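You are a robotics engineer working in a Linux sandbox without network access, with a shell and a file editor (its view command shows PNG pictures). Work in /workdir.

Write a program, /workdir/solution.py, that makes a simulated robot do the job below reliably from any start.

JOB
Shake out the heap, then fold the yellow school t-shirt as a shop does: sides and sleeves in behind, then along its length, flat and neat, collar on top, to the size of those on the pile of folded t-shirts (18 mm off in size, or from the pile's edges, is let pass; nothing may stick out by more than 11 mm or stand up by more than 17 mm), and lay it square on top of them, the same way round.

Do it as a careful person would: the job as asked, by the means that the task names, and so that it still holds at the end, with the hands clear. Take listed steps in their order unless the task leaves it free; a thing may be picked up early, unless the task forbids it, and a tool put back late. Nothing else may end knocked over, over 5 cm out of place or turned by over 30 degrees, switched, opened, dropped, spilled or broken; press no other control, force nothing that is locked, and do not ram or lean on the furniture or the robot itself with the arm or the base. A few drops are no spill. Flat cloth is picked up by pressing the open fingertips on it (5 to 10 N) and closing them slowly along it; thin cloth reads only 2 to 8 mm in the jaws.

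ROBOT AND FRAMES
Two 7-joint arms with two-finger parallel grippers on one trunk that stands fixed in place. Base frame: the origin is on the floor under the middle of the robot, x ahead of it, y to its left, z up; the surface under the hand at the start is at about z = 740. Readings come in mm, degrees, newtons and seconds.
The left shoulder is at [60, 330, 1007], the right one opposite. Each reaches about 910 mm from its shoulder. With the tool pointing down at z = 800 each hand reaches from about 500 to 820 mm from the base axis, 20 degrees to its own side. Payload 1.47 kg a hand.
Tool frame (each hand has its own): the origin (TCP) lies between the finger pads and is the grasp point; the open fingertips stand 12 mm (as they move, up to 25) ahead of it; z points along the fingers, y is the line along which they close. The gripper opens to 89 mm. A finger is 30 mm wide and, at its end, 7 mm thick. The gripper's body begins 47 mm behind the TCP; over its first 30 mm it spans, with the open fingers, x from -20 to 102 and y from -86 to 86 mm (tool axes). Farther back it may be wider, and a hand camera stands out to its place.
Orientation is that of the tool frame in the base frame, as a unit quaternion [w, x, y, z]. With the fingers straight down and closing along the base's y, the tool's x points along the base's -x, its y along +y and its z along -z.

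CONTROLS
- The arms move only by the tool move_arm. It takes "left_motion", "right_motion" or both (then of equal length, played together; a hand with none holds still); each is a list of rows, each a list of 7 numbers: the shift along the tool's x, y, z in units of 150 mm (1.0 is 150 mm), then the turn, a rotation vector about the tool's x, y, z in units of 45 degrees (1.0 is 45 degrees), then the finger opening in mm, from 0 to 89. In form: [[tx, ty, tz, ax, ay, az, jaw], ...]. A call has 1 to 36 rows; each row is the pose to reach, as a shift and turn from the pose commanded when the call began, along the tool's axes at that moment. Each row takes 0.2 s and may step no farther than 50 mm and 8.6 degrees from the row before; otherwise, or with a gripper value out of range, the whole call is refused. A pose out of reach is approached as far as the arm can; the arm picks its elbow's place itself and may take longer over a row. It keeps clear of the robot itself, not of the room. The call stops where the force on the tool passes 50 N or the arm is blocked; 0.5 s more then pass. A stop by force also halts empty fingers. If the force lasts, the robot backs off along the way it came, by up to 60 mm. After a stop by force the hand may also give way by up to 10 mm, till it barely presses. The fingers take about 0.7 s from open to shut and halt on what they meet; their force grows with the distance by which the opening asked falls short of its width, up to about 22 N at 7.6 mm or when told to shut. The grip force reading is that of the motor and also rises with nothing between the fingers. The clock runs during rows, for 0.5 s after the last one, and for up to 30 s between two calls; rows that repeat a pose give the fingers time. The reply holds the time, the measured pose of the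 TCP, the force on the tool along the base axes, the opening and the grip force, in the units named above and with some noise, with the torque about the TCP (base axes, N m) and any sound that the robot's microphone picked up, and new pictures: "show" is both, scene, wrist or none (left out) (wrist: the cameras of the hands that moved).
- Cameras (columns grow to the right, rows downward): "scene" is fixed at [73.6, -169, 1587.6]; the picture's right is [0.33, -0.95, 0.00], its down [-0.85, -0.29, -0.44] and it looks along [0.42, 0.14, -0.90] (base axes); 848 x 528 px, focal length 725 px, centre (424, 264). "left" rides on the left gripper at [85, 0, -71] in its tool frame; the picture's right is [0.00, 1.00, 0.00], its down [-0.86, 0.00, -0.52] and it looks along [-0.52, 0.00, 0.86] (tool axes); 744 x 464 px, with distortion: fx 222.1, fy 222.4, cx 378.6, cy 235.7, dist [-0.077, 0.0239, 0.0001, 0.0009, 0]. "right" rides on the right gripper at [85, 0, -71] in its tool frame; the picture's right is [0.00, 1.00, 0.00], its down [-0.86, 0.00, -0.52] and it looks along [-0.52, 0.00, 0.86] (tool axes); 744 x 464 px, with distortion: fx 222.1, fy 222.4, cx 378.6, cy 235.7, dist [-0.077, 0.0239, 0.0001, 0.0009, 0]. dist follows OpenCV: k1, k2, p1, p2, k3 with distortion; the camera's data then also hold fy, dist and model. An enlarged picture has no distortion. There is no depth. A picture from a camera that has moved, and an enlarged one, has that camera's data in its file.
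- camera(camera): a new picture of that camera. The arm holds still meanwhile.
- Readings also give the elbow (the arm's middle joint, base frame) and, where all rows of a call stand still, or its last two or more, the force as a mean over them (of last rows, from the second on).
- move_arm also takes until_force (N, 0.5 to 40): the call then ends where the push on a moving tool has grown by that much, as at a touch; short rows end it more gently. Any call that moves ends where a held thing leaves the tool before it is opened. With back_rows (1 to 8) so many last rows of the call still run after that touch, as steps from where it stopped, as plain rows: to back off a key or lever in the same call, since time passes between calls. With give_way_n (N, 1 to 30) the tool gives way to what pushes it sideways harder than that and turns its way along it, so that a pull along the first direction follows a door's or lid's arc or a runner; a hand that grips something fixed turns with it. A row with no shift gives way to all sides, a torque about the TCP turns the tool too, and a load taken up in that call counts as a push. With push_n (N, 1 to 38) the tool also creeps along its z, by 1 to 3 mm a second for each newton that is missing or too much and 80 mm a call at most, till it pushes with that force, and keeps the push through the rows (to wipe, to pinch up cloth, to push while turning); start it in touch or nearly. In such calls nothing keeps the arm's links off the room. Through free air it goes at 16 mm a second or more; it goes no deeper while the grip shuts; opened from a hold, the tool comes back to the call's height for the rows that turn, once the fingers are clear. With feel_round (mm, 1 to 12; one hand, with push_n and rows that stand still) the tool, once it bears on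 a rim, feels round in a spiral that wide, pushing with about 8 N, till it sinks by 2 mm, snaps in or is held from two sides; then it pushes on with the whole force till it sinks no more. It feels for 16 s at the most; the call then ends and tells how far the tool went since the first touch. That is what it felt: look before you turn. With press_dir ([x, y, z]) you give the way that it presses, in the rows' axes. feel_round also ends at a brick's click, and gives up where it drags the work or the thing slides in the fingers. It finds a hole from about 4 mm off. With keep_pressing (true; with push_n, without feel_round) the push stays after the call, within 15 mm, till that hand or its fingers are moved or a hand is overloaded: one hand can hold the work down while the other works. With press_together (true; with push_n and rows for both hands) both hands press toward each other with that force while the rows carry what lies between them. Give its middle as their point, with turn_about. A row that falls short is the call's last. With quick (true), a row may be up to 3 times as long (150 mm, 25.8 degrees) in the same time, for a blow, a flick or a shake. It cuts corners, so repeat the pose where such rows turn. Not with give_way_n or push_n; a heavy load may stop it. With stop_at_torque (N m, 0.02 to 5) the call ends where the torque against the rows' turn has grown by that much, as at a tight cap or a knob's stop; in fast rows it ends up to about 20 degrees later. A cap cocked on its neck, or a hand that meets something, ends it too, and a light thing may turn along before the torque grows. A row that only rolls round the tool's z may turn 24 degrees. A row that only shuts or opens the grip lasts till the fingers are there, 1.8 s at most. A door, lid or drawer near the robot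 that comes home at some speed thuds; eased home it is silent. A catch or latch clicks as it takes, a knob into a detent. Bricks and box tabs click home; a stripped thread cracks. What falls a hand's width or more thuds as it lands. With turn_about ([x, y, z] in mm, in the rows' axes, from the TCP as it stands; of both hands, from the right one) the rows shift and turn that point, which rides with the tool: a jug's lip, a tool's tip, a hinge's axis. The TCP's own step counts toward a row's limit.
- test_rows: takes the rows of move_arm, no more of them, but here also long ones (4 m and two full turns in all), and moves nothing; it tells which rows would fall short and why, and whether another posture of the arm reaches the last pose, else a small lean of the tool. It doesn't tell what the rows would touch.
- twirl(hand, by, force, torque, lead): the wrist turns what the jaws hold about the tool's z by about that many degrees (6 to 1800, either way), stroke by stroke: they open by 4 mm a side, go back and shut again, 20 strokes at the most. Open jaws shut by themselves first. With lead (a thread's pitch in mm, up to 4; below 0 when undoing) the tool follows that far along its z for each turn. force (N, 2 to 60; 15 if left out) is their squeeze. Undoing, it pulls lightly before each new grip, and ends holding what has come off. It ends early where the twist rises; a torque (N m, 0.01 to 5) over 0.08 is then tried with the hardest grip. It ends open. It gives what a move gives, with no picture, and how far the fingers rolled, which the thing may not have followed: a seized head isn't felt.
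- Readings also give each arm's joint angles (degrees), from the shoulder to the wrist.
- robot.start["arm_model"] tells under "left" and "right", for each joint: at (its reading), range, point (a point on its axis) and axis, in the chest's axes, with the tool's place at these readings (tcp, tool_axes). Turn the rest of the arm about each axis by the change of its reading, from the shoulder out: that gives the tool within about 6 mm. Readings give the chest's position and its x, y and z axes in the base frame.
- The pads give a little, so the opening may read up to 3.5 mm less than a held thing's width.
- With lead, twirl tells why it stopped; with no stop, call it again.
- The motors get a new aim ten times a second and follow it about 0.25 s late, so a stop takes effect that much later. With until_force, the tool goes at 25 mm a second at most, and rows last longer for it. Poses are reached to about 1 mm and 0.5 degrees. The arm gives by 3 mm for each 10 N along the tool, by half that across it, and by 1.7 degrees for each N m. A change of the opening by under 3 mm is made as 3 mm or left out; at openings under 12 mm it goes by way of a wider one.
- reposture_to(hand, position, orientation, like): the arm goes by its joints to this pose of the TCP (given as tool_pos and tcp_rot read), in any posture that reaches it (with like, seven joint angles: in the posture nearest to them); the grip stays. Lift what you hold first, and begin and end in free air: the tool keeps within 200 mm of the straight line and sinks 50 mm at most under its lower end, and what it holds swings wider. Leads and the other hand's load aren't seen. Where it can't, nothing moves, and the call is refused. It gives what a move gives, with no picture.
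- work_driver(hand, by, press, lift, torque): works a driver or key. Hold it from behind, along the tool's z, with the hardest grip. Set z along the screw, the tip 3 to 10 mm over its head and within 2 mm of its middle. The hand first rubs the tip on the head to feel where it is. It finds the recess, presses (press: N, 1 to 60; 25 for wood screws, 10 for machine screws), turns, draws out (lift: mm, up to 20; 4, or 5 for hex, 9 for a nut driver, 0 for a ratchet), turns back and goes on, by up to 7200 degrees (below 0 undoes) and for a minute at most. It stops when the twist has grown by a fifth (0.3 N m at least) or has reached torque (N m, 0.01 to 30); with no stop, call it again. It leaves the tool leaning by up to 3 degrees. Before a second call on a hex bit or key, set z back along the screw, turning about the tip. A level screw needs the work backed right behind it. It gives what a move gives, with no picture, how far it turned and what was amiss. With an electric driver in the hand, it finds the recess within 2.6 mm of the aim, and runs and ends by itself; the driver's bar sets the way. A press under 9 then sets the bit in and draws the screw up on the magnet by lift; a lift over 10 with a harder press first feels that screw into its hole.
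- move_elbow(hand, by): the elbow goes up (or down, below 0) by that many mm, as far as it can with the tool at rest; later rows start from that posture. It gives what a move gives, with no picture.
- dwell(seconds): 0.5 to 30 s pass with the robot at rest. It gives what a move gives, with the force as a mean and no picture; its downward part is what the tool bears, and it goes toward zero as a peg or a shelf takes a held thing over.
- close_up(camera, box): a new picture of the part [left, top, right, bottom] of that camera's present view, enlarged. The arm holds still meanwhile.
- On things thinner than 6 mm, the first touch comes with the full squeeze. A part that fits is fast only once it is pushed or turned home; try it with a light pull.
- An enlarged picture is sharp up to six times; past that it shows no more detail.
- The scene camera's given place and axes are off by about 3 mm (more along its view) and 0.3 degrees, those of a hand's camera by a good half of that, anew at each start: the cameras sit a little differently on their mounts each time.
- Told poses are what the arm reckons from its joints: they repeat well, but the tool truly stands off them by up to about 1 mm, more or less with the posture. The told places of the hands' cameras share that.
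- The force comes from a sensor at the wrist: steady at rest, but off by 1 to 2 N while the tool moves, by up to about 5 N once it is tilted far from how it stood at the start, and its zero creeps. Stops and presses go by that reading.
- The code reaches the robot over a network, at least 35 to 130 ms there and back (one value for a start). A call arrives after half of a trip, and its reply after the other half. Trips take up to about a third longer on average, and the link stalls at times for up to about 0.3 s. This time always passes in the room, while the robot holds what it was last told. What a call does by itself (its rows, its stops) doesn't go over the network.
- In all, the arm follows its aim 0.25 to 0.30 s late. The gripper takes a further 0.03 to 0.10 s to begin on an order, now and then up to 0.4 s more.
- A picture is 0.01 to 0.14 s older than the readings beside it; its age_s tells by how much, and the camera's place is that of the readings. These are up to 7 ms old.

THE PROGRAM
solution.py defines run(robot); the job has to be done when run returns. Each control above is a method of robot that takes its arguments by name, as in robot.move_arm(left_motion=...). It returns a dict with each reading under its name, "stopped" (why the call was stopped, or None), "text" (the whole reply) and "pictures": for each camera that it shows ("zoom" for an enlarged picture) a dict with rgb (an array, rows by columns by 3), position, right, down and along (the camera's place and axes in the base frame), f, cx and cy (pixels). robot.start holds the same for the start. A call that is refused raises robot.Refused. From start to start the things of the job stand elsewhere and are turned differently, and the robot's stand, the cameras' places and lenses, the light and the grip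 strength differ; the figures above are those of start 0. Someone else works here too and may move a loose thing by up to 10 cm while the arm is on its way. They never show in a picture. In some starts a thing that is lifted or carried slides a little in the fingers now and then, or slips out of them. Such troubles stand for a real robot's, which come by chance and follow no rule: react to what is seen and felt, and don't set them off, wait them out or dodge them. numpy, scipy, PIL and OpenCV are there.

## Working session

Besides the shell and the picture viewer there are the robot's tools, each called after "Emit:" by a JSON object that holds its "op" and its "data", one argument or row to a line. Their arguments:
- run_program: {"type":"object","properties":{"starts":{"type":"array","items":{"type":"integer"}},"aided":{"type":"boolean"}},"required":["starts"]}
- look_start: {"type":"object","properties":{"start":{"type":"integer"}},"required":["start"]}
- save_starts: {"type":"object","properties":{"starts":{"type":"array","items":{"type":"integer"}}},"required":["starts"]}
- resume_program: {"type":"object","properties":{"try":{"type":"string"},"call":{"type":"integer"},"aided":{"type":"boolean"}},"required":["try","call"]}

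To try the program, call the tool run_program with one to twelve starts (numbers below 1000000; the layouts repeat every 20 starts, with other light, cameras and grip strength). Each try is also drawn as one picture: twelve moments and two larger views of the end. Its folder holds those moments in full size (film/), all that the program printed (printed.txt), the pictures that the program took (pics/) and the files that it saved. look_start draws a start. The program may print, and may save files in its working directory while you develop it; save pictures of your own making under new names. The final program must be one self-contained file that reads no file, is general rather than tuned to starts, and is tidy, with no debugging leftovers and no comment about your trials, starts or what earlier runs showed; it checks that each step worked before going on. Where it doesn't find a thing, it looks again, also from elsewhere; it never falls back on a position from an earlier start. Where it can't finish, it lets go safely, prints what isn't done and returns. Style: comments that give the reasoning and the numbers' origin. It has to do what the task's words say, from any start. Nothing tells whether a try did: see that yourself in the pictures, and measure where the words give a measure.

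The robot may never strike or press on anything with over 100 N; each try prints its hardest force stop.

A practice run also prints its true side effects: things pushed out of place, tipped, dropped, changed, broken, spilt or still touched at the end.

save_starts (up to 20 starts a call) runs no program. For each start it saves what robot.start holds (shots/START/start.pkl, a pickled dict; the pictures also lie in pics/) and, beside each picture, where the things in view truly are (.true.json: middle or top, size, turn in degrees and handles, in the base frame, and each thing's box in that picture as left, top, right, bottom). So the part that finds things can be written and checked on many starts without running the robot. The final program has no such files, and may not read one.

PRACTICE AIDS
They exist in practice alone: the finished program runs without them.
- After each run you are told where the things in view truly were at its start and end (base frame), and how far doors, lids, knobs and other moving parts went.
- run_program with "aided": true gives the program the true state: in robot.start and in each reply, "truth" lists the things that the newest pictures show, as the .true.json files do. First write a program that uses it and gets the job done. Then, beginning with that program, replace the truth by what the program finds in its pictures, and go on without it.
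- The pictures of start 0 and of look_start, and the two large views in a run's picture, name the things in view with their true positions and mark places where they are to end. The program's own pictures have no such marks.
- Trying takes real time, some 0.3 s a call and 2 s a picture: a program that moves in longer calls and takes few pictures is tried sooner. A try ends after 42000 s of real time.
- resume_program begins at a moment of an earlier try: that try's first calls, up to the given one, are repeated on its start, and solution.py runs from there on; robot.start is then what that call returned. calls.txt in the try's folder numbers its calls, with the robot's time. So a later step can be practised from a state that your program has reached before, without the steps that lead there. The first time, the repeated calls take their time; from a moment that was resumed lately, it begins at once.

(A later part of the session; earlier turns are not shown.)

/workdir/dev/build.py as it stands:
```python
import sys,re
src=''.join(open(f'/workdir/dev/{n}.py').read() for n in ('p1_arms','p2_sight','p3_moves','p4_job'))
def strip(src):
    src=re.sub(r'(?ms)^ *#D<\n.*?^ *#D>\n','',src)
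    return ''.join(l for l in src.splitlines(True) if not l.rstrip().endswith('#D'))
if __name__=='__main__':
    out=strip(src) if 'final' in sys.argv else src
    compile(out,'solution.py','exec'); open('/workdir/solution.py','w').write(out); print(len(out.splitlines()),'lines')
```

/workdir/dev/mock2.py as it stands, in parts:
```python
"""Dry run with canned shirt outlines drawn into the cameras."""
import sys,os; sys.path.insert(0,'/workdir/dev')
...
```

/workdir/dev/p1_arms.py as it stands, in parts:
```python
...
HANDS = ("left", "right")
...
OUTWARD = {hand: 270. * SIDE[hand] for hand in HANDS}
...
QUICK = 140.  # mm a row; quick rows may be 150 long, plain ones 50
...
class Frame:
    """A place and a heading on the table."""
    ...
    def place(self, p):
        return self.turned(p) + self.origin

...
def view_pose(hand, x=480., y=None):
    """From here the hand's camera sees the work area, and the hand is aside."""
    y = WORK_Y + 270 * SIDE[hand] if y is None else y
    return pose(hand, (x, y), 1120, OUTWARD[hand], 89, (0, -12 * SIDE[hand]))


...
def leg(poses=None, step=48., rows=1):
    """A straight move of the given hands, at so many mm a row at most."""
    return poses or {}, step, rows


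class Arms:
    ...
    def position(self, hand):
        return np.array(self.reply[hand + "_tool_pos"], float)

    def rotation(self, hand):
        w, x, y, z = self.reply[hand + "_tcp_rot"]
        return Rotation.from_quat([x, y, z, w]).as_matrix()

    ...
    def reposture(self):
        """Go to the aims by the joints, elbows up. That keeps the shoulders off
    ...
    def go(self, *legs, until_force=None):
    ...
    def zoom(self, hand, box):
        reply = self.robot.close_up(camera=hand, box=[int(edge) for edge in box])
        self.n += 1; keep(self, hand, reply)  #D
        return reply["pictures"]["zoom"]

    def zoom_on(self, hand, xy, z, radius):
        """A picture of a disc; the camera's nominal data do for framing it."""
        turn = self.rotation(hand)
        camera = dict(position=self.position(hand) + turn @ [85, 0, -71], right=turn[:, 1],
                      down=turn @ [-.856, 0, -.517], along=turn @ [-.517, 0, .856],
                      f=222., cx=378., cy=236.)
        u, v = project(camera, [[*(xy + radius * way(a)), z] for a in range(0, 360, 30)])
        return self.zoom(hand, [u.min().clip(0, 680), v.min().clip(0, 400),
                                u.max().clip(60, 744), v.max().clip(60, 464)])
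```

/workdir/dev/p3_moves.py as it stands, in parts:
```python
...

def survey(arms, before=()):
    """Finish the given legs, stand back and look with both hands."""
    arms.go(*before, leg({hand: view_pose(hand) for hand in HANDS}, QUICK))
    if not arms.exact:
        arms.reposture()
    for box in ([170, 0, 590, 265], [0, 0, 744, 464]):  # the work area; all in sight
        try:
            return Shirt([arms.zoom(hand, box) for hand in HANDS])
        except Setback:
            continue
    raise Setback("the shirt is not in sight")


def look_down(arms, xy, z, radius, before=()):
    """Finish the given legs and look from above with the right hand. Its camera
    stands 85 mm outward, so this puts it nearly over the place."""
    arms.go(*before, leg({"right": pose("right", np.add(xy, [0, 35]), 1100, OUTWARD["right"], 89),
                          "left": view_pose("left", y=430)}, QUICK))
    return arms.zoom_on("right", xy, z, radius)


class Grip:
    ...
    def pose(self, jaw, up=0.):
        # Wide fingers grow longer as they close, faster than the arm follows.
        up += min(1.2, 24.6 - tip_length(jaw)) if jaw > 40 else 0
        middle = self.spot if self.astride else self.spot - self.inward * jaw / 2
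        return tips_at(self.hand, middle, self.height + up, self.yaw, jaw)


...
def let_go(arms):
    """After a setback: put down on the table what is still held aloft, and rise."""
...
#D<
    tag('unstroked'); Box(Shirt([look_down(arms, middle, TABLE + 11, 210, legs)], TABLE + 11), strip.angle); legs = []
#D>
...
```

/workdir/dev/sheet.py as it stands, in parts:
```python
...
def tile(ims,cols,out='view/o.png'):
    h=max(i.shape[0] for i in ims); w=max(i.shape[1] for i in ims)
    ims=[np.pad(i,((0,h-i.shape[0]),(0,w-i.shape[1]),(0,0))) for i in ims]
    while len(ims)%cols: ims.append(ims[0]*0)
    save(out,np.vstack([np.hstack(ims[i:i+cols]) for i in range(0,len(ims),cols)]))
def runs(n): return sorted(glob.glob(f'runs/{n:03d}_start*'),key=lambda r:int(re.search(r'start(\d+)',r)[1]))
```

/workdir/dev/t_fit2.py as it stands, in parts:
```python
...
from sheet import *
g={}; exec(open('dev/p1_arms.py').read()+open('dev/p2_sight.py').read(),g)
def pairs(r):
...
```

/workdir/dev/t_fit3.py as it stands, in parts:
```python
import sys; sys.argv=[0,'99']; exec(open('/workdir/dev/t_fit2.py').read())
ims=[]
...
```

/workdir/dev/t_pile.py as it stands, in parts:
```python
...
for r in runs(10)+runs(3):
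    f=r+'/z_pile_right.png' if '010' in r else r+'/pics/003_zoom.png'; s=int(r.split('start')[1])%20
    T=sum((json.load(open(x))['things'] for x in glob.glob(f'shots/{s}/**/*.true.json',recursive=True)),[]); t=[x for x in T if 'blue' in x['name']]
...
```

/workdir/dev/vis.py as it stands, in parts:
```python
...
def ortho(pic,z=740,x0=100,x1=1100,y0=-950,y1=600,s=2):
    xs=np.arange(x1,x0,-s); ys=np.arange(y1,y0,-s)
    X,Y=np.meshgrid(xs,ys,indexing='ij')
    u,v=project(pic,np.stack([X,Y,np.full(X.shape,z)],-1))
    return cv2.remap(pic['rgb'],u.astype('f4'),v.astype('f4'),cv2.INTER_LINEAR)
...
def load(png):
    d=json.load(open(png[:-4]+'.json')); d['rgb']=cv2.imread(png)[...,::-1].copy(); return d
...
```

```bash
cd /workdir/dev; python - <<'E'
import re
s=open('p3_moves.py').read()
s=s.replace('''def survey(arms, before=()):
    """Finish the given legs, stand back and look with both hands."""
    arms.go(*before, leg({hand: view_pose(hand) for hand in HANDS}, QUICK))
    if not arms.exact:
        arms.reposture()
''','''def stand_back(arms, before, poses):
    """Finish the given legs, which let go of the cloth, and go on to the poses."""
    try:
        arms.go(*before, leg(poses, QUICK))
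    except Setback:
        let_go(arms)
        arms.go(leg(poses, QUICK))
    if not arms.exact:
        arms.reposture()


def survey(arms, before=()):
    """Look at the shirt with both hands."""
    stand_back(arms, before, {hand: view_pose(hand) for hand in HANDS})
''')
s=s.replace('''    """Finish the given legs and look from above with the right hand. Its camera
    stands 85 mm outward, so this puts it nearly over the place."""
    arms.go(*before, leg({"right": pose("right", np.add(xy, [0, 35]), 1100, OUTWARD["right"], 89),
                          "left": view_pose("left", y=430)}, QUICK))
''','''    """Look from above with the right hand."""
    stand_back(arms, before, {"right": pose("right", np.add(xy, [0, 10]), 1100, OUTWARD["right"], 89),
                              "left": view_pose("left", y=450)})
''')
open('p3_moves.py','w').write(s)
s=open('p1_arms.py').read()
s=s.replace('''        return self.zoom(hand, [u.min().clip(0, 680), v.min().clip(0, 400),
                                u.max().clip(60, 744), v.max().clip(60, 464)])''','''        # Below row 268 the fingers come into view.
        return self.zoom(hand, [u.min().clip(0, 680), v.min().clip(0, 200),
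                                u.max().clip(60, 744), v.max().clip(60, 268)])''')
open('p1_arms.py','w').write(s)
E
cat > mock3.py <<'E'
"""Dry run with canned shirt outlines drawn into the cameras."""
import sys,os; sys.path.insert(0,'/workdir/dev')
from mock import *
import cv2, build
g={}; exec(build.src,g); Frame=g['Frame']; O=g['OUTLINE']
case=int(os.environ.get('CASE',0)); ST=int(os.environ.get('ST',0)); Y=g['WORK_Y']
def placed(P,a,c): return Frame(c,a).place(np.asarray(P,float)-[233,0])
rect=lambda a,b,w=106:np.array([(a,-w),(a,w),(b,w),(b,-w)],float)
disc=np.array([(165+37*np.cos(a),37*np.sin(a)) for a in np.linspace(0,6.2,20)])
import json,glob
T=sum((json.load(open(x))['things'] for x in glob.glob(f'/workdir/shots/{ST%20}/**/*.true.json',recursive=True)),[]); B=[t for t in T if 'blue' in t['name']][0]
PILE=Frame(B['centre'][:2],B['yaw']+90); A0=(2,183)[case]; C=np.array((505,Y))
class M(Mock):
    looks=0; n=0; tow=None
    def scene(s):
        t=g['TAG'][0]; badge=None; z=743
        if t=='look':
            k=s.looks//2; s.looks+=1
            if k==0: poly=placed(rect(130,330,100),40,(420,-70))
            elif k==1:
                poly=placed([(122,269),(47,150),(11,70),(0,59),(12,0),(0,-59),(11,-70),(47,-150),(122,-269),(218,-211),(208,-179),(466,-176)],138,(390,Y))
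                if case==0: badge=placed(disc,138,(390,Y))
            elif k==2: poly=placed([(122,269),(218,211),(208,179),(466,176),(466,-176),(208,-179),(218,-211),(122,-269)],A0-7,((465,545)[case],Y))
            else: poly=placed(O.clip(-210,999)*[1,-1]*[1,1] if 0 else np.c_[O[:,0],O[:,1].clip(-210,210)],A0,C)
        elif t=='tail': poly=np.array([(420,490),(480,200),(450,-100),(360,200)],float)
        elif t=='hems': poly=placed([(12,0),(0,59),(47,150),(85,210),(215,210),(215,176),(467,106),(467,-106),(215,-176),(215,-210),(85,-210),(47,-150),(0,-59)],A0,C)
        elif t=='sleeves': poly=placed(rect(5,467),A0,C)
        elif t in('unstroked','folded','stereo','pile') and s.looks and not s.tow: poly=placed(rect(232,467),A0,C); z=751
        elif t=='midway': s.tow=1; poly=placed(rect(116,351),s.mid[1]+4,s.mid[0]); z=751
        elif s.tow: poly=placed(rect(116,351),PILE.angle+3,PILE.origin+[12,5]); z=792
        else: poly=placed(rect(130,330,100),40,(420,-70))
        return poly,badge,z
    def pic(s,cam,box):
        w,x,y,z=s.st[cam+'_tcp_rot']; R=Rot.from_quat([x,y,z,w]).as_matrix()
        p=dict(position=np.array(s.st[cam+'_tool_pos'])+R@[85,0,-71],right=R@[0,1,0],down=R@[-.856,0,-.517],along=R@[-.517,0,.856])
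        k=744/(box[2]-box[0]); p.update(f=222*k,cx=(378-box[0])*k,cy=(236-box[1])*k); H=int((box[3]-box[1])*k)
        im=np.zeros((H,744,3),'u1'); im[:]=(110,140,160)
        def pts(P,z): u,v=g['project'](p,np.c_[P,np.full(len(P),z)]); return np.c_[u,v].clip(-9999,9999).round().astype('i4')
        cv2.fillPoly(im,[pts(PILE.place(rect(-118,110,102)-[0,3]),772)],(50,90,180))
        a=np.arange(-44,45.); cv2.polylines(im,[pts(PILE.place(np.c_[115-70+28*(a/44)**2,a]),779)],False,(40,75,150),2)
        poly,badge,z=s.scene(); cv2.fillPoly(im,[pts(poly,z)],(230,200,40))
        if badge is not None: cv2.fillPoly(im,[pts(badge,z)],(50,70,180))
        p['rgb']=im; return p
    def close_up(s,camera,box): return dict(s.st,pictures={'zoom':s.pic(camera,box)},truth=None)
    def reposture_to(s,hand,position,orientation,like):
        s.st[hand+'_tool_pos']=position; s.st[hand+'_tcp_rot']=orientation; s.st['clock']+=1.5; return dict(s.st)
    def move_arm(s,**k):
        s.st['stopped']=None; return super().move_arm(**k)
m=M(ST%20); old=g['log']
def log(*a):
    if a[0]=='planned': m.mid=a[1:]
    if not os.environ.get('Q') or a[0] in os.environ['Q'].split(',') or 'Trace' in str(a[0]): old(*a)
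g['log']=log; g['run'](m); print('clock',round(m.st['clock']))
E
cd ..; ST=0 python dev/mock3.py | grep -v '^      ' | cut -c1-200
```

```text
VAR {'hem': 'side', 'sleeve': 150, 'bite': 60, 'arc': 0.33, 'follow': 0}
  #1 reposture t 1.5
  #2 reposture t 3.0
  #3 rows 2 t 4.0 dt 1.0 real 0 gap 528 
BOX [501.1, -488.5] 32.9 size [229.2, 205.0] out lo [0.9, 0.9] out hi [0.9, 0.8]
PILE neck [0.05, 0.0]
BOX [501.1, -488.5] 32.9 size [229.2, 205.0] out lo [0.9, 0.9] out hi [0.9, 0.8]
  #5 rows 2 t 5.0 dt 1.0 real 0 gap 472 
FIT {'top': (0.0, -23), 'hem': (0.1, -50), 'body': (0.0, -141)} []
PINCH tip [('left', [406.0, -196.0], 265)]
  #8 rows 16 t 8.8 dt 3.8 real 0 gap 215 
  #9 rows 26 t 14.6 dt 5.8 real 0 gap 178 
PINCH tail [('right', [448.0, -80.0], -264)]
  #11 rows 14 t 18.0 dt 3.4 real 0 gap 420 
  #12 rows 4 t 19.4 dt 1.4 real 0 gap 433 
  #13 rows 8 t 21.6 dt 2.2 real 0 gap 461 
stretched to 650.0
  #14 rows 18 t 25.8 dt 4.2 real 0 gap 502 
  #15 rows 4 t 27.2 dt 1.4 real 0 gap 472 
FIT {'top': (1.0, 138), 'hem': (0.0, 138), 'body': (0.4, 138)} ['shake']
FACE badge 4624.0 neck 0.0
FACE badge 4624.0 neck 0.0
PINCH shoulders [('left', [614.0, 123.0], 228), ('right', [361.0, -158.0], -312)]
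  #18 rows 14 t 30.6 dt 3.4 real 0 gap 236 
  #19 rows 27 t 36.6 dt 6.0 real 0 gap 227 
  #20 rows 8 t 38.8 dt 2.2 real 0 gap 275 
FIT {'top': (0.0, -4), 'hem': (1.0, -5), 'body': (0.59, -5)} ['shake', 'top']
PINCH hem [('left', [686.0, 200.0], 175), ('right', [660.0, -99.0], -185)]
  #23 rows 16 t 42.6 dt 3.8 real 0 gap 191 
  #24 rows 27 t 48.6 dt 6.0 real 0 gap 191 
  #25 rows 10 t 51.2 dt 2.6 real 0 gap 211 
FIT {'top': (0.85, 2), 'hem': (1.0, 2), 'body': (1.0, 2)} ['shake', 'top', 'hem']
FLAT length 466.7 span -212.7 211.3 outside 500.0 mid [505.4, 69.8]
FACE badge 0.0 neck 0.0
PINCH hemfold [('left', [709.0, 225.0], 182)]
  #28 rows 16 t 55.0 dt 3.8 real 0 gap 467 
  #29 rows 5 t 56.6 dt 1.6 real 0 gap 402 
PINCH hemfold [('right', [719.0, -73.0], -178)]
  #31 rows 21 t 61.4 dt 4.8 real 0 gap 341 
  #32 rows 5 t 63.0 dt 1.6 real 0 gap 409 
  #34 rows 10 t 65.6 dt 2.6 real 0 gap 358 
PINCH sleevefold [('left', [416.0, 245.0], 182)]
  #37 rows 16 t 69.4 dt 3.8 real 0 gap 476 
  #38 rows 7 t 71.4 dt 2.0 real 0 gap 343 
PINCH sleevefold [('right', [428.0, -113.0], -178)]
  #40 rows 21 t 76.2 dt 4.8 real 0 gap 278 
  #41 rows 7 t 78.2 dt 2.0 real 0 gap 337 
  #43 rows 10 t 80.8 dt 2.6 real 0 gap 282 
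BOX [508.2, 70.0] 2.0 size [462.5, 212.8] out lo [1.1, 1.6] out hi [1.2, 1.6]
WIDTHS [(107, 108), (105, 108), (105, 109), (106, 107), (106, 107), (106, 108), (107, 108), (107, 108), (107, 108)]
PINCH length [('left', [333.0, 149.0], 272), ('right', [339.0, -22.0], -268)]
  #46 rows 14 t 84.2 dt 3.4 real 0 gap 61 
  #47 rows 8 t 86.4 dt 2.2 real 0 gap 61 
  #50 rows 9 t 88.8 dt 2.4 real 0 gap 61 
BOX [621.5, 74.2] 1.7 size [236.0, 212.0] out lo [1.5, 1.4] out hi [1.3, 1.2]
  #52 rows 18 t 93.0 dt 4.2 real 0 gap 289 
BOX [621.3, 74.2] 1.8 size [235.8, 212.2] out lo [1.2, 1.4] out hi [1.4, 1.5]
  #54 rows 3 t 94.2 dt 1.2 real 0 gap 362 
  #57 rows 3 t 95.4 dt 1.2 real 0 gap 528 
BOX [501.2, -488.9] 33.0 size [228.5, 204.6] out lo [0.7, 0.9] out hi [0.7, 0.8]
PILE neck [0.05, 0.0]
BOX [501.2, -488.9] 33.0 size [228.5, 204.6] out lo [0.7, 0.9] out hi [0.7, 0.8]
own [-90.9, -77.2]
TOW 10 620 460 steer 32 stretch 0 strike 0 over 0 run 615
PINCH tow [('right', [533.0, -6.0], -223)]
  #59 rows 15 t 99.0 dt 3.6 real 0 gap 394 
own [-90.9, -77.2]
TOW 10 620 460 steer 32 stretch 0 strike 0 over 0 run 615
  #60 rows 10 t 101.6 dt 2.6 real 0 gap 380 
planned [557.7, -95.7] 32.2
BOX [557.5, -95.2] 35.5 size [235.9, 211.8] out lo [1.3, 2.4] out hi [1.8, 1.5]
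own [-95.3, -72.3]
TOW 10 460 460 steer 22 stretch 0 strike 0 over 0 run 419
  #63 rows 17 t 105.6 dt 4.0 real 0 gap 400 
  #66 rows 9 t 108.0 dt 2.4 real 0 gap 528 
BOX [517.5, -476.7] 36.0 size [235.7, 212.8] out lo [0.8, 0.8] out hi [0.9, 0.9]
FOLLOW [0.0, 0.0] 0.0 showing 2028.0
RESULT off [17.3, -0.6] turn 3.0 size [235.7, 212.8] bulge 0.9 error 23.1
off [17. -1.] turn 3 size [236. 213.] bulge 1
  #68 rows 1 t 108.8 dt 0.8 real 0 gap 528 
NUDGE [-91.8, -78.7] pull [10.4, -13.8] residual 18.3
PINCH nudge [('right', [490.0, -594.0], -189)]
  #70 rows 15 t 112.4 dt 3.6 real 0 gap 528 
  #71 rows 2 t 113.4 dt 1.0 real 0 gap 528 
  #72 rows 9 t 115.8 dt 2.4 real 0 gap 528 
BOX [517.5, -476.7] 36.0 size [235.7, 212.8] out lo [0.8, 0.8] out hi [0.9, 0.9]
FOLLOW [0.0, 0.0] 0.0 showing 2028.0
RESULT off [17.3, -0.6] turn 3.0 size [235.7, 212.8] bulge 0.9 error 23.1
off [17. -1.] turn 3 size [236. 213.] bulge 1
  #74 rows 1 t 116.6 dt 0.8 real 0 gap 528 
clock 117
```

```bash
cd /workdir; for c in 0 1; do for s in 0 2 4 5 7 9 10 16 18 19; do echo -n "case $c st $s: "; CASE=$c ST=$s Q=TOW,SETBACK python dev/mock3.py | grep -v '^off' | uniq | cut -c1-200 | tr '\n' '|'; echo; done; done; CASE=1 ST=1 python dev/mock3.py | grep -v '^      ' | cut -c1-150 | grep -E 'PINCH|gap [0-9]{1,2} |reach'
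```

```text
case 0 st 0: TOW 10 620 460 steer 32 stretch 0 strike 0 over 0 run 615|TOW 10 460 460 steer 22 stretch 0 strike 0 over 0 run 419|clock 117|
case 0 st 2: TOW 10 620 620 steer 40 stretch 0 strike 0 over 0 run 665|TOW 10 320 460 steer 43 stretch 0 strike 0 over 0 run 457|clock 115|
case 0 st 4: TOW 10 620 620 steer 25 stretch 0 strike 0 over 0 run 611|TOW 10 460 320 steer 35 stretch 0 strike 0 over 0 run 415|clock 116|
case 0 st 5: TOW 10 620 460 steer 35 stretch 0 strike 0 over 0 run 574|TOW 10 320 460 steer 35 stretch 0 strike 0 over 0 run 413|clock 115|
case 0 st 7: TOW 10 620 620 steer 45 stretch 0 strike 0 over 0 run 676|TOW 10 320 460 steer 44 stretch 0 strike 0 over 0 run 464|clock 116|
case 0 st 9: TOW 10 620 620 steer 57 stretch 0 strike 1 over 0 run 786|TOW 10 200 460 steer 58 stretch 0 strike 0 over 0 run 507|clock 117|
case 0 st 10: TOW 10 620 800 steer 48 stretch 0 strike 0 over 0 run 795|TOW 10 120 460 steer 47 stretch 0 strike 0 over 0 run 450|clock 119|
case 0 st 16: TOW 10 620 620 steer 61 stretch 0 strike 1 over 0 run 804|TOW 10 460 320 steer 65 stretch 0 strike 0 over 0 run 508|clock 117|
case 0 st 18: TOW 10 800 800 steer 31 stretch 0 strike 0 over 0 run 745|TOW 10 320 460 steer 36 stretch 0 strike 0 over 0 run 427|clock 117|
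case 0 st 19: TOW 10 620 620 steer 52 stretch 0 strike 2 over 0 run 726|TOW 10 200 460 steer 54 stretch 0 strike 0 over 0 run 491|clock 116|
case 1 st 0: TOW 240 460 620 steer 57 stretch 0 strike 0 over 0 run 900|TOW 10 200 620 steer 30 stretch 0 strike 0 over 0 run 384|clock 120|
case 1 st 2: TOW 240 800 800 steer 52 stretch 32 strike 0 over 0 run 1127|TOW 180 200 120 steer 37 stretch 0 strike 0 over 0 run 380|clock 120|
case 1 st 4: TOW 240 460 800 steer 58 stretch 0 strike 0 over 0 run 963|TOW 10 320 460 steer 34 stretch 0 strike 0 over 0 run 401|clock 119|
case 1 st 5: TOW 180 460 800 steer 55 stretch 0 strike 0 over 0 run 915|TOW 60 320 200 steer 41 stretch 0 strike 0 over 0 run 380|clock 118|
case 1 st 7: TOW 180 800 800 steer 45 stretch 35 strike 0 over 0 run 1050|TOW 60 320 60 steer 51 stretch 0 strike 0 over 0 run 380|clock 120|
case 1 st 9: TOW 10 800 620 steer 67 stretch 0 strike 0 over 0 run 1010|TOW 10 800 120 steer 59 stretch 0 strike 2 over 0 run 494|clock 120|
case 1 st 10: TOW 240 800 800 steer 53 stretch 14 strike 0 over 0 run 1222|TOW 60 320 200 steer 51 stretch 0 strike 0 over 0 run 404|clock 123|
case 1 st 16: TOW 10 800 620 steer 66 stretch 0 strike 15 over 0 run 1022|TOW 10 120 460 steer 62 stretch 0 strike 6 over 0 run 516|clock 120|
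case 1 st 18: TOW 240 800 800 steer 53 stretch 0 strike 0 over 0 run 1129|TOW 10 320 460 steer 33 stretch 0 strike 0 over 0 run 378|clock 121|
case 1 st 19: TOW 10 800 620 steer 67 stretch 0 strike 0 over 0 run 964|TOW 10 120 460 steer 56 stretch 0 strike 0 over 0 run 486|clock 120|
PINCH tip [('left', [406.0, -196.0], 265)]
PINCH tail [('right', [448.0, -80.0], -264)]
PINCH shoulders [('left', [614.0, 123.0], 228), ('right', [361.0, -158.0], -312)]
PINCH hem [('left', [346.0, 233.0], 176), ('right', [325.0, -66.0], -184)]
PINCH hemfold [('left', [286.0, 208.0], 183)]
PINCH hemfold [('right', [303.0, -91.0], -177)]
PINCH sleevefold [('left', [604.0, 255.0], 183)]
PINCH sleevefold [('right', [622.0, -105.0], -177)]
PINCH length [('left', [668.0, 163.0], 273), ('right', [677.0, -7.0], -267)]
  #46 rows 14 t 83.6 dt 3.4 real 0 gap 60 
  #47 rows 8 t 85.8 dt 2.2 real 0 gap 60 
  #50 rows 9 t 88.2 dt 2.4 real 0 gap 60 
PINCH tow [('right', [475.0, 149.0], -42)]
PINCH nudge [('right', [357.0, -567.0], -203)]
```

```bash
cd /workdir; python dev/build.py
```

```text
1216 lines
```

Emit:
{"op": "run_program", "data": {
  "starts": [36,37,38,39,40,41,42,43,44,45,46,47],
  "aided": true
}}

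```text
start 36: the program ran to its end; ended at 193 s after 62 calls; force stops 0; side effects: none; picture: runs/011_start36/film.png
truly, at the start (base frame, mm): yellow school t-shirt middle [420.0, -82.0, 777.0], its own corners (two of the hem, then the upper outer ends) [[432.0, -150.0, 742.0], [402.0, -105.0, 742.0], [410.0, 28.0, 741.0], [483.0, -96.0, 745.0]], the middle of its top edge [427.0, -48.0, 798.0], 16% lying open; folded blue t-shirt middle [451.0, -461.0, 771.0], turned -116.0 degrees; folded green t-shirt middle [454.0, -469.0, 750.0], turned -118.0 degrees
truly, at the end (base frame, mm): yellow school t-shirt middle [474.0, 73.0, 745.0], its own corners (two of the hem, then the upper outer ends) [[272.0, -86.0, 749.0], [272.0, 223.0, 753.0], [582.0, 226.0, 741.0], [571.0, -79.0, 741.0]], the middle of its top edge [681.0, 71.0, 742.0], 81% lying open; folded blue t-shirt middle [451.0, -461.0, 771.0], turned -116.0 degrees
Not done: the shirt would not lie flat

start 37: the program ran to its end; ended at 180 s after 63 calls; force stops 0; side effects: none; picture: runs/011_start37/film.png
truly, at the start (base frame, mm): yellow school t-shirt middle [419.0, -60.0, 775.0], its own corners (two of the hem, then the upper outer ends) [[338.0, -55.0, 742.0], [414.0, -37.0, 741.0], [436.0, -158.0, 741.0], [358.0, 13.0, 743.0]], the middle of its top edge [510.0, -113.0, 741.0], 17% lying open; folded blue t-shirt middle [485.0, -431.0, 771.0], turned -83.0 degrees; folded green t-shirt middle [492.0, -436.0, 750.0], turned -85.0 degrees
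truly, at the end (base frame, mm): yellow school t-shirt middle [425.0, 89.0, 745.0], its own corners (two of the hem, then the upper outer ends) [[649.0, 263.0, 742.0], [639.0, -92.0, 746.0], [336.0, -174.0, 747.0], [341.0, 328.0, 746.0]], the middle of its top edge [430.0, 82.0, 746.0], 71% lying open; folded blue t-shirt middle [485.0, -431.0, 771.0], turned -83.0 degrees; folded green t-shirt middle [492.0, -436.0, 750.0], turned -85.0 degrees
Not done: the shirt would not lie flat

start 38: the program ran to its end; ended at 183 s after 63 calls; force stops 0; side effects: none; picture: runs/011_start38/film.png
truly, at the start (base frame, mm): yellow school t-shirt middle [401.0, -80.0, 775.0], its own corners (two of the hem, then the upper outer ends) [[482.0, -85.0, 742.0], [406.0, -103.0, 741.0], [384.0, 18.0, 741.0], [462.0, -153.0, 743.0]], the middle of its top edge [310.0, -27.0, 741.0], 17% lying open; folded blue t-shirt middle [370.0, -532.0, 771.0], turned -90.0 degrees
truly, at the end (base frame, mm): yellow school t-shirt middle [422.0, 92.0, 745.0], its own corners (two of the hem, then the upper outer ends) [[335.0, -190.0, 746.0], [520.0, 36.0, 746.0], [332.0, 387.0, 752.0], [611.0, -59.0, 745.0]], the middle of its top edge [547.0, 219.0, 742.0], 60% lying open; folded blue t-shirt middle [370.0, -532.0, 771.0], turned -90.0 degrees; folded green t-shirt middle [376.0, -537.0, 750.0], turned -93.0 degrees
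Not done: the shirt would not lie flat

start 39: the program ran to its end; ended at 182 s after 64 calls; force stops 0; side effects: none; picture: runs/011_start39/film.png
truly, at the start (base frame, mm): yellow school t-shirt middle [420.0, -82.0, 777.0], its own corners (two of the hem, then the upper outer ends) [[432.0, -150.0, 742.0], [402.0, -105.0, 742.0], [410.0, 28.0, 741.0], [483.0, -96.0, 745.0]], the middle of its top edge [427.0, -48.0, 798.0], 16% lying open; folded blue t-shirt middle [423.0, -438.0, 771.0], turned -107.0 degrees; folded green t-shirt middle [427.0, -445.0, 750.0], turned -109.0 degrees
truly, at the end (base frame, mm): yellow school t-shirt middle [471.0, 78.0, 745.0], its own corners (two of the hem, then the upper outer ends) [[275.0, -92.0, 747.0], [270.0, 234.0, 750.0], [570.0, 227.0, 741.0], [587.0, -66.0, 742.0]], the middle of its top edge [678.0, 77.0, 742.0], 79% lying open; folded blue t-shirt middle [423.0, -438.0, 771.0], turned -107.0 degrees; folded green t-shirt middle [427.0, -445.0, 750.0], turned -109.0 degrees
Not done: the shirt would not lie flat

start 40: the program ran to its end; ended at 184 s after 63 calls; force stops 0; side effects: none; picture: runs/011_start40/film.png
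truly, at the start (base frame, mm): yellow school t-shirt middle [419.0, -60.0, 775.0], its own corners (two of the hem, then the upper outer ends) [[338.0, -55.0, 742.0], [414.0, -37.0, 741.0], [436.0, -158.0, 741.0], [358.0, 13.0, 743.0]], the middle of its top edge [510.0, -113.0, 741.0], 17% lying open; folded blue t-shirt middle [505.0, -482.0, 771.0], turned -57.0 degrees; folded green t-shirt middle [513.0, -484.0, 750.0], turned -60.0 degrees
truly, at the end (base frame, mm): yellow school t-shirt middle [480.0, 69.0, 745.0], its own corners (two of the hem, then the upper outer ends) [[272.0, -74.0, 754.0], [266.0, 223.0, 747.0], [588.0, 204.0, 746.0], [578.0, -72.0, 747.0]], the middle of its top edge [691.0, 65.0, 742.0], 80% lying open
Not done: the shirt would not lie flat

start 41: the program ran to its end; ended at 187 s after 67 calls; force stops 0; side effects: none; picture: runs/011_start41/film.png
truly, at the start (base frame, mm): yellow school t-shirt middle [420.0, -82.0, 777.0], its own corners (two of the hem, then the upper outer ends) [[432.0, -150.0, 742.0], [402.0, -105.0, 742.0], [410.0, 28.0, 741.0], [483.0, -96.0, 745.0]], the middle of its top edge [427.0, -48.0, 798.0], 16% lying open; folded blue t-shirt middle [400.0, -466.0, 771.0], turned -71.0 degrees; folded green t-shirt middle [407.0, -469.0, 750.0], turned -73.0 degrees
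truly, at the end (base frame, mm): yellow school t-shirt middle [457.0, 47.0, 748.0], its own corners (two of the hem, then the upper outer ends) [[317.0, -107.0, 775.0], [320.0, 228.0, 759.0], [609.0, 183.0, 742.0], [459.0, -97.0, 750.0]], the middle of its top edge [659.0, 0.0, 742.0], 64% lying open; folded blue t-shirt middle [400.0, -466.0, 771.0], turned -71.0 degrees; folded green t-shirt middle [407.0, -469.0, 750.0], turned -73.0 degrees
Not done: the shirt would not lie flat

start 42: the program ran to its end; ended at 181 s after 62 calls; force stops 0; side effects: none; picture: runs/011_start42/film.png
truly, at the start (base frame, mm): yellow school t-shirt middle [400.0, -58.0, 777.0], its own corners (two of the hem, then the upper outer ends) [[388.0, 10.0, 742.0], [418.0, -35.0, 742.0], [410.0, -168.0, 741.0], [337.0, -44.0, 745.0]], the middle of its top edge [393.0, -92.0, 798.0], 16% lying open; folded blue t-shirt middle [401.0, -440.0, 771.0], turned -95.0 degrees; folded green t-shirt middle [406.0, -446.0, 750.0], turned -98.0 degrees
truly, at the end (base frame, mm): yellow school t-shirt middle [464.0, 81.0, 746.0], its own corners (two of the hem, then the upper outer ends) [[269.0, -74.0, 750.0], [271.0, 222.0, 742.0], [557.0, 223.0, 741.0], [588.0, -84.0, 742.0]], the middle of its top edge [674.0, 85.0, 742.0], 78% lying open; folded blue t-shirt middle [401.0, -440.0, 771.0], turned -95.0 degrees; folded green t-shirt middle [406.0, -446.0, 750.0], turned -98.0 degrees
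Not done: the shirt would not lie flat

start 43: the program ran to its end; ended at 198 s after 89 calls; force stops 0; side effects: none; picture: runs/011_start43/film.png
truly, at the start (base frame, mm): yellow school t-shirt middle [401.0, -80.0, 775.0], its own corners (two of the hem, then the upper outer ends) [[482.0, -85.0, 742.0], [406.0, -103.0, 741.0], [384.0, 18.0, 741.0], [462.0, -153.0, 743.0]], the middle of its top edge [310.0, -27.0, 741.0], 17% lying open; folded blue t-shirt middle [472.0, -432.0, 771.0], turned -87.0 degrees; folded green t-shirt middle [478.0, -437.0, 750.0], turned -89.0 degrees
truly, at the end (base frame, mm): yellow school t-shirt middle [436.0, -419.0, 791.0], its own corners (two of the hem, then the upper outer ends) [[535.0, -388.0, 787.0], [578.0, -482.0, 793.0], [457.0, -472.0, 789.0], [391.0, -339.0, 784.0]], the middle of its top edge [538.0, -413.0, 788.0], 32% lying open; folded blue t-shirt middle [471.0, -432.0, 771.0], turned -87.0 degrees; folded green t-shirt middle [478.0, -437.0, 750.0], turned -89.0 degrees
off [-16.  15.] turn 3 size [238. 221.] bulge 11
off [-15.  11.] turn -1 size [237. 227.] bulge 11

start 44: the program ran to its end; ended at 206 s after 75 calls; force stops 0; side effects: none; picture: runs/011_start44/film.png
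truly, at the start (base frame, mm): yellow school t-shirt middle [401.0, -80.0, 775.0], its own corners (two of the hem, then the upper outer ends) [[482.0, -85.0, 742.0], [406.0, -103.0, 741.0], [384.0, 18.0, 741.0], [462.0, -153.0, 743.0]], the middle of its top edge [310.0, -27.0, 741.0], 17% lying open; folded blue t-shirt middle [375.0, -449.0, 771.0], turned -75.0 degrees; folded green t-shirt middle [382.0, -452.0, 750.0], turned -78.0 degrees
truly, at the end (base frame, mm): yellow school t-shirt middle [381.0, 170.0, 748.0], its own corners (two of the hem, then the upper outer ends) [[343.0, -139.0, 745.0], [546.0, 64.0, 751.0], [412.0, 302.0, 767.0], [535.0, 159.0, 750.0]], the middle of its top edge [354.0, 377.0, 745.0], 48% lying open; folded blue t-shirt middle [375.0, -449.0, 771.0], turned -75.0 degrees; folded green t-shirt middle [382.0, -452.0, 750.0], turned -78.0 degrees
Not done: the shirt would not lie flat

start 45: the program ran to its end; ended at 179 s after 61 calls; force stops 0; side effects: none; picture: runs/011_start45/film.png
truly, at the start (base frame, mm): yellow school t-shirt middle [420.0, -82.0, 777.0], its own corners (two of the hem, then the upper outer ends) [[432.0, -150.0, 742.0], [402.0, -105.0, 742.0], [410.0, 28.0, 741.0], [483.0, -96.0, 745.0]], the middle of its top edge [427.0, -48.0, 798.0], 16% lying open; folded blue t-shirt middle [394.0, -408.0, 771.0], turned -78.0 degrees; folded green t-shirt middle [401.0, -412.0, 750.0], turned -81.0 degrees
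truly, at the end (base frame, mm): yellow school t-shirt middle [454.0, 76.0, 745.0], its own corners (two of the hem, then the upper outer ends) [[713.0, 237.0, 742.0], [677.0, -101.0, 742.0], [331.0, -150.0, 763.0], [326.0, 334.0, 748.0]], the middle of its top edge [383.0, 73.0, 747.0], 81% lying open; folded blue t-shirt middle [394.0, -408.0, 771.0], turned -78.0 degrees; folded green t-shirt middle [401.0, -412.0, 750.0], turned -81.0 degrees
Not done: the shirt would not lie flat

start 46: the program ran to its end; ended at 183 s after 63 calls; force stops 0; side effects: none; picture: runs/011_start46/film.png
truly, at the start (base frame, mm): yellow school t-shirt middle [419.0, -60.0, 775.0], its own corners (two of the hem, then the upper outer ends) [[338.0, -55.0, 742.0], [414.0, -37.0, 741.0], [436.0, -158.0, 741.0], [358.0, 13.0, 743.0]], the middle of its top edge [510.0, -113.0, 741.0], 17% lying open; folded blue t-shirt middle [515.0, -426.0, 771.0], turned -62.0 degrees; folded green t-shirt middle [523.0, -427.0, 750.0], turned -64.0 degrees
truly, at the end (base frame, mm): yellow school t-shirt middle [444.0, 66.0, 745.0], its own corners (two of the hem, then the upper outer ends) [[675.0, -113.0, 742.0], [678.0, 243.0, 743.0], [334.0, 329.0, 753.0], [341.0, -202.0, 750.0]], the middle of its top edge [421.0, 67.0, 746.0], 76% lying open; folded blue t-shirt middle [515.0, -426.0, 771.0], turned -62.0 degrees; folded green t-shirt middle [523.0, -427.0, 750.0], turned -64.0 degrees
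Not done: the shirt would not lie flat

start 47: the program ran to its end; ended at 182 s after 62 calls; force stops 0; side effects: none; picture: runs/011_start47/film.png
truly, at the start (base frame, mm): yellow school t-shirt middle [420.0, -82.0, 777.0], its own corners (two of the hem, then the upper outer ends) [[432.0, -150.0, 742.0], [402.0, -105.0, 742.0], [410.0, 28.0, 741.0], [483.0, -96.0, 745.0]], the middle of its top edge [427.0, -48.0, 798.0], 16% lying open
truly, at the end (base frame, mm): yellow school t-shirt middle [488.0, 73.0, 746.0], its own corners (two of the hem, then the upper outer ends) [[299.0, -100.0, 761.0], [314.0, 245.0, 742.0], [617.0, 249.0, 743.0], [588.0, -71.0, 741.0]], the middle of its top edge [698.0, 70.0, 742.0], 78% lying open
Not done: the shirt would not lie flat
```

```bash
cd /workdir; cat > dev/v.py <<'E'
"""v.py RUN starts tagregex cols [scale]: tagged pictures, rectified (pairs merged)"""
import sys; sys.path.insert(0,'/workdir/dev')
from sheet import *
def shots(n,s,rx):
    fs=[f for f in sorted(glob.glob(f'runs/{n:03d}_start{s}/z_*.png')) if re.fullmatch(rx,os.path.basename(f).split('_')[2])]; out=[]
    for f in fs:
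        k=int(os.path.basename(f).split('_')[1])
        if out and len(out[-1])==1 and out[-1][0].endswith('left.png') and f.endswith('right.png') and int(os.path.basename(out[-1][0]).split('_')[1])==k-1 and out[-1][0].split('_')[-2]==f.split('_')[-2]: out[-1].append(f)
        else: out.append([f])
    return out
def draw(fs,sc,box=(200,800,-270,410),z=744):
    ims=[ortho(load(f),z,*box,s=sc) for f in fs]
    if len(ims)==2:
        m=[i[i.min(2)>0].mean(0) for i in ims]; ims[1]=np.clip(ims[1]*(m[0]/m[1]),0,255).astype('u1'); c=int((box[3]-70)/sc); im=np.hstack([ims[0][:,:c],ims[1][:,c:]])
    else: im=ims[0]
    im=np.ascontiguousarray(im); t=os.path.basename(fs[0]).split('_'); cv2.putText(im,fs[0].split('start')[1].split('/')[0]+' '+t[1]+' '+t[2],(2,12),0,.42,(255,255,255)); return im
if __name__=='__main__':
    n=int(sys.argv[1]); starts=[r.split('start')[1] for r in runs(n)] if sys.argv[2]=='all' else sys.argv[2].split(','); cols=int(sys.argv[4]); sc=float(sys.argv[5]) if len(sys.argv)>5 else 3.; ims=[]
    for s in starts:
        row=[draw(fs,sc) for fs in shots(n,s,sys.argv[3])]
        if cols>0: row=row[:cols]; row+=[np.zeros((5,5,3),'u1')]*(cols-len(row))
        ims+=row
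    tile(ims,abs(cols))
E
for s in 36 37 38 39 40 41 42 43 44 45 46 47; do echo -n "$s "; grep -h '^VAR' runs/011_start$s/log.txt | cut -c13-20 | tr '\n' ' '; grep '^FIT' runs/011_start$s/log.txt | tail -1 | sed 's/.*} //' ; done; grep -h -E 'SETBACK|EMPTY' runs/011_*/log.txt | sort | uniq -c; python dev/v.py 11 36,37,38,39,40,41 look 10 3.4; cp view/o.png view/a.png;  python dev/v.py 11 42,43,44,45,46,47 look 10 3.4; cp view/o.png view/b.png
```

```text
36 'side',  ['shake', 'hem', 'top', 'hem', 'hem', 'top', 'hem', 'hem', 'top']
37 'side',  ['shake', 'shake', 'shake', 'shake']
38 'axial', ['shake', 'shake', 'shake', 'shake']
39 'side',  ['shake', 'hem', 'hem', 'shake', 'top', 'hem', 'hem', 'top']
40 'side',  ['shake', 'shake', 'shake', 'shake', 'top']
41 'axial', ['shake', 'hem', 'top', 'hem', 'hem', 'top', 'hem', 'hem', 'top', 'hem']
42 'side',  ['shake', 'top', 'hem', 'hem', 'top', 'hem', 'hem', 'top', 'hem']
43 'side',  ['shake', 'shake', 'top', 'hem']
44 'axial', ['shake', 'shake', 'shake', 'shake', 'shake']
45 'side',  ['shake', 'hem', 'top', 'hem', 'shake', 'shake']
46 'side',  ['shake', 'shake', 'shake', 'shake']
47 'axial', ['shake', 'hem', 'top', 'hem', 'hem', 'top', 'hem', 'hem', 'top']
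```

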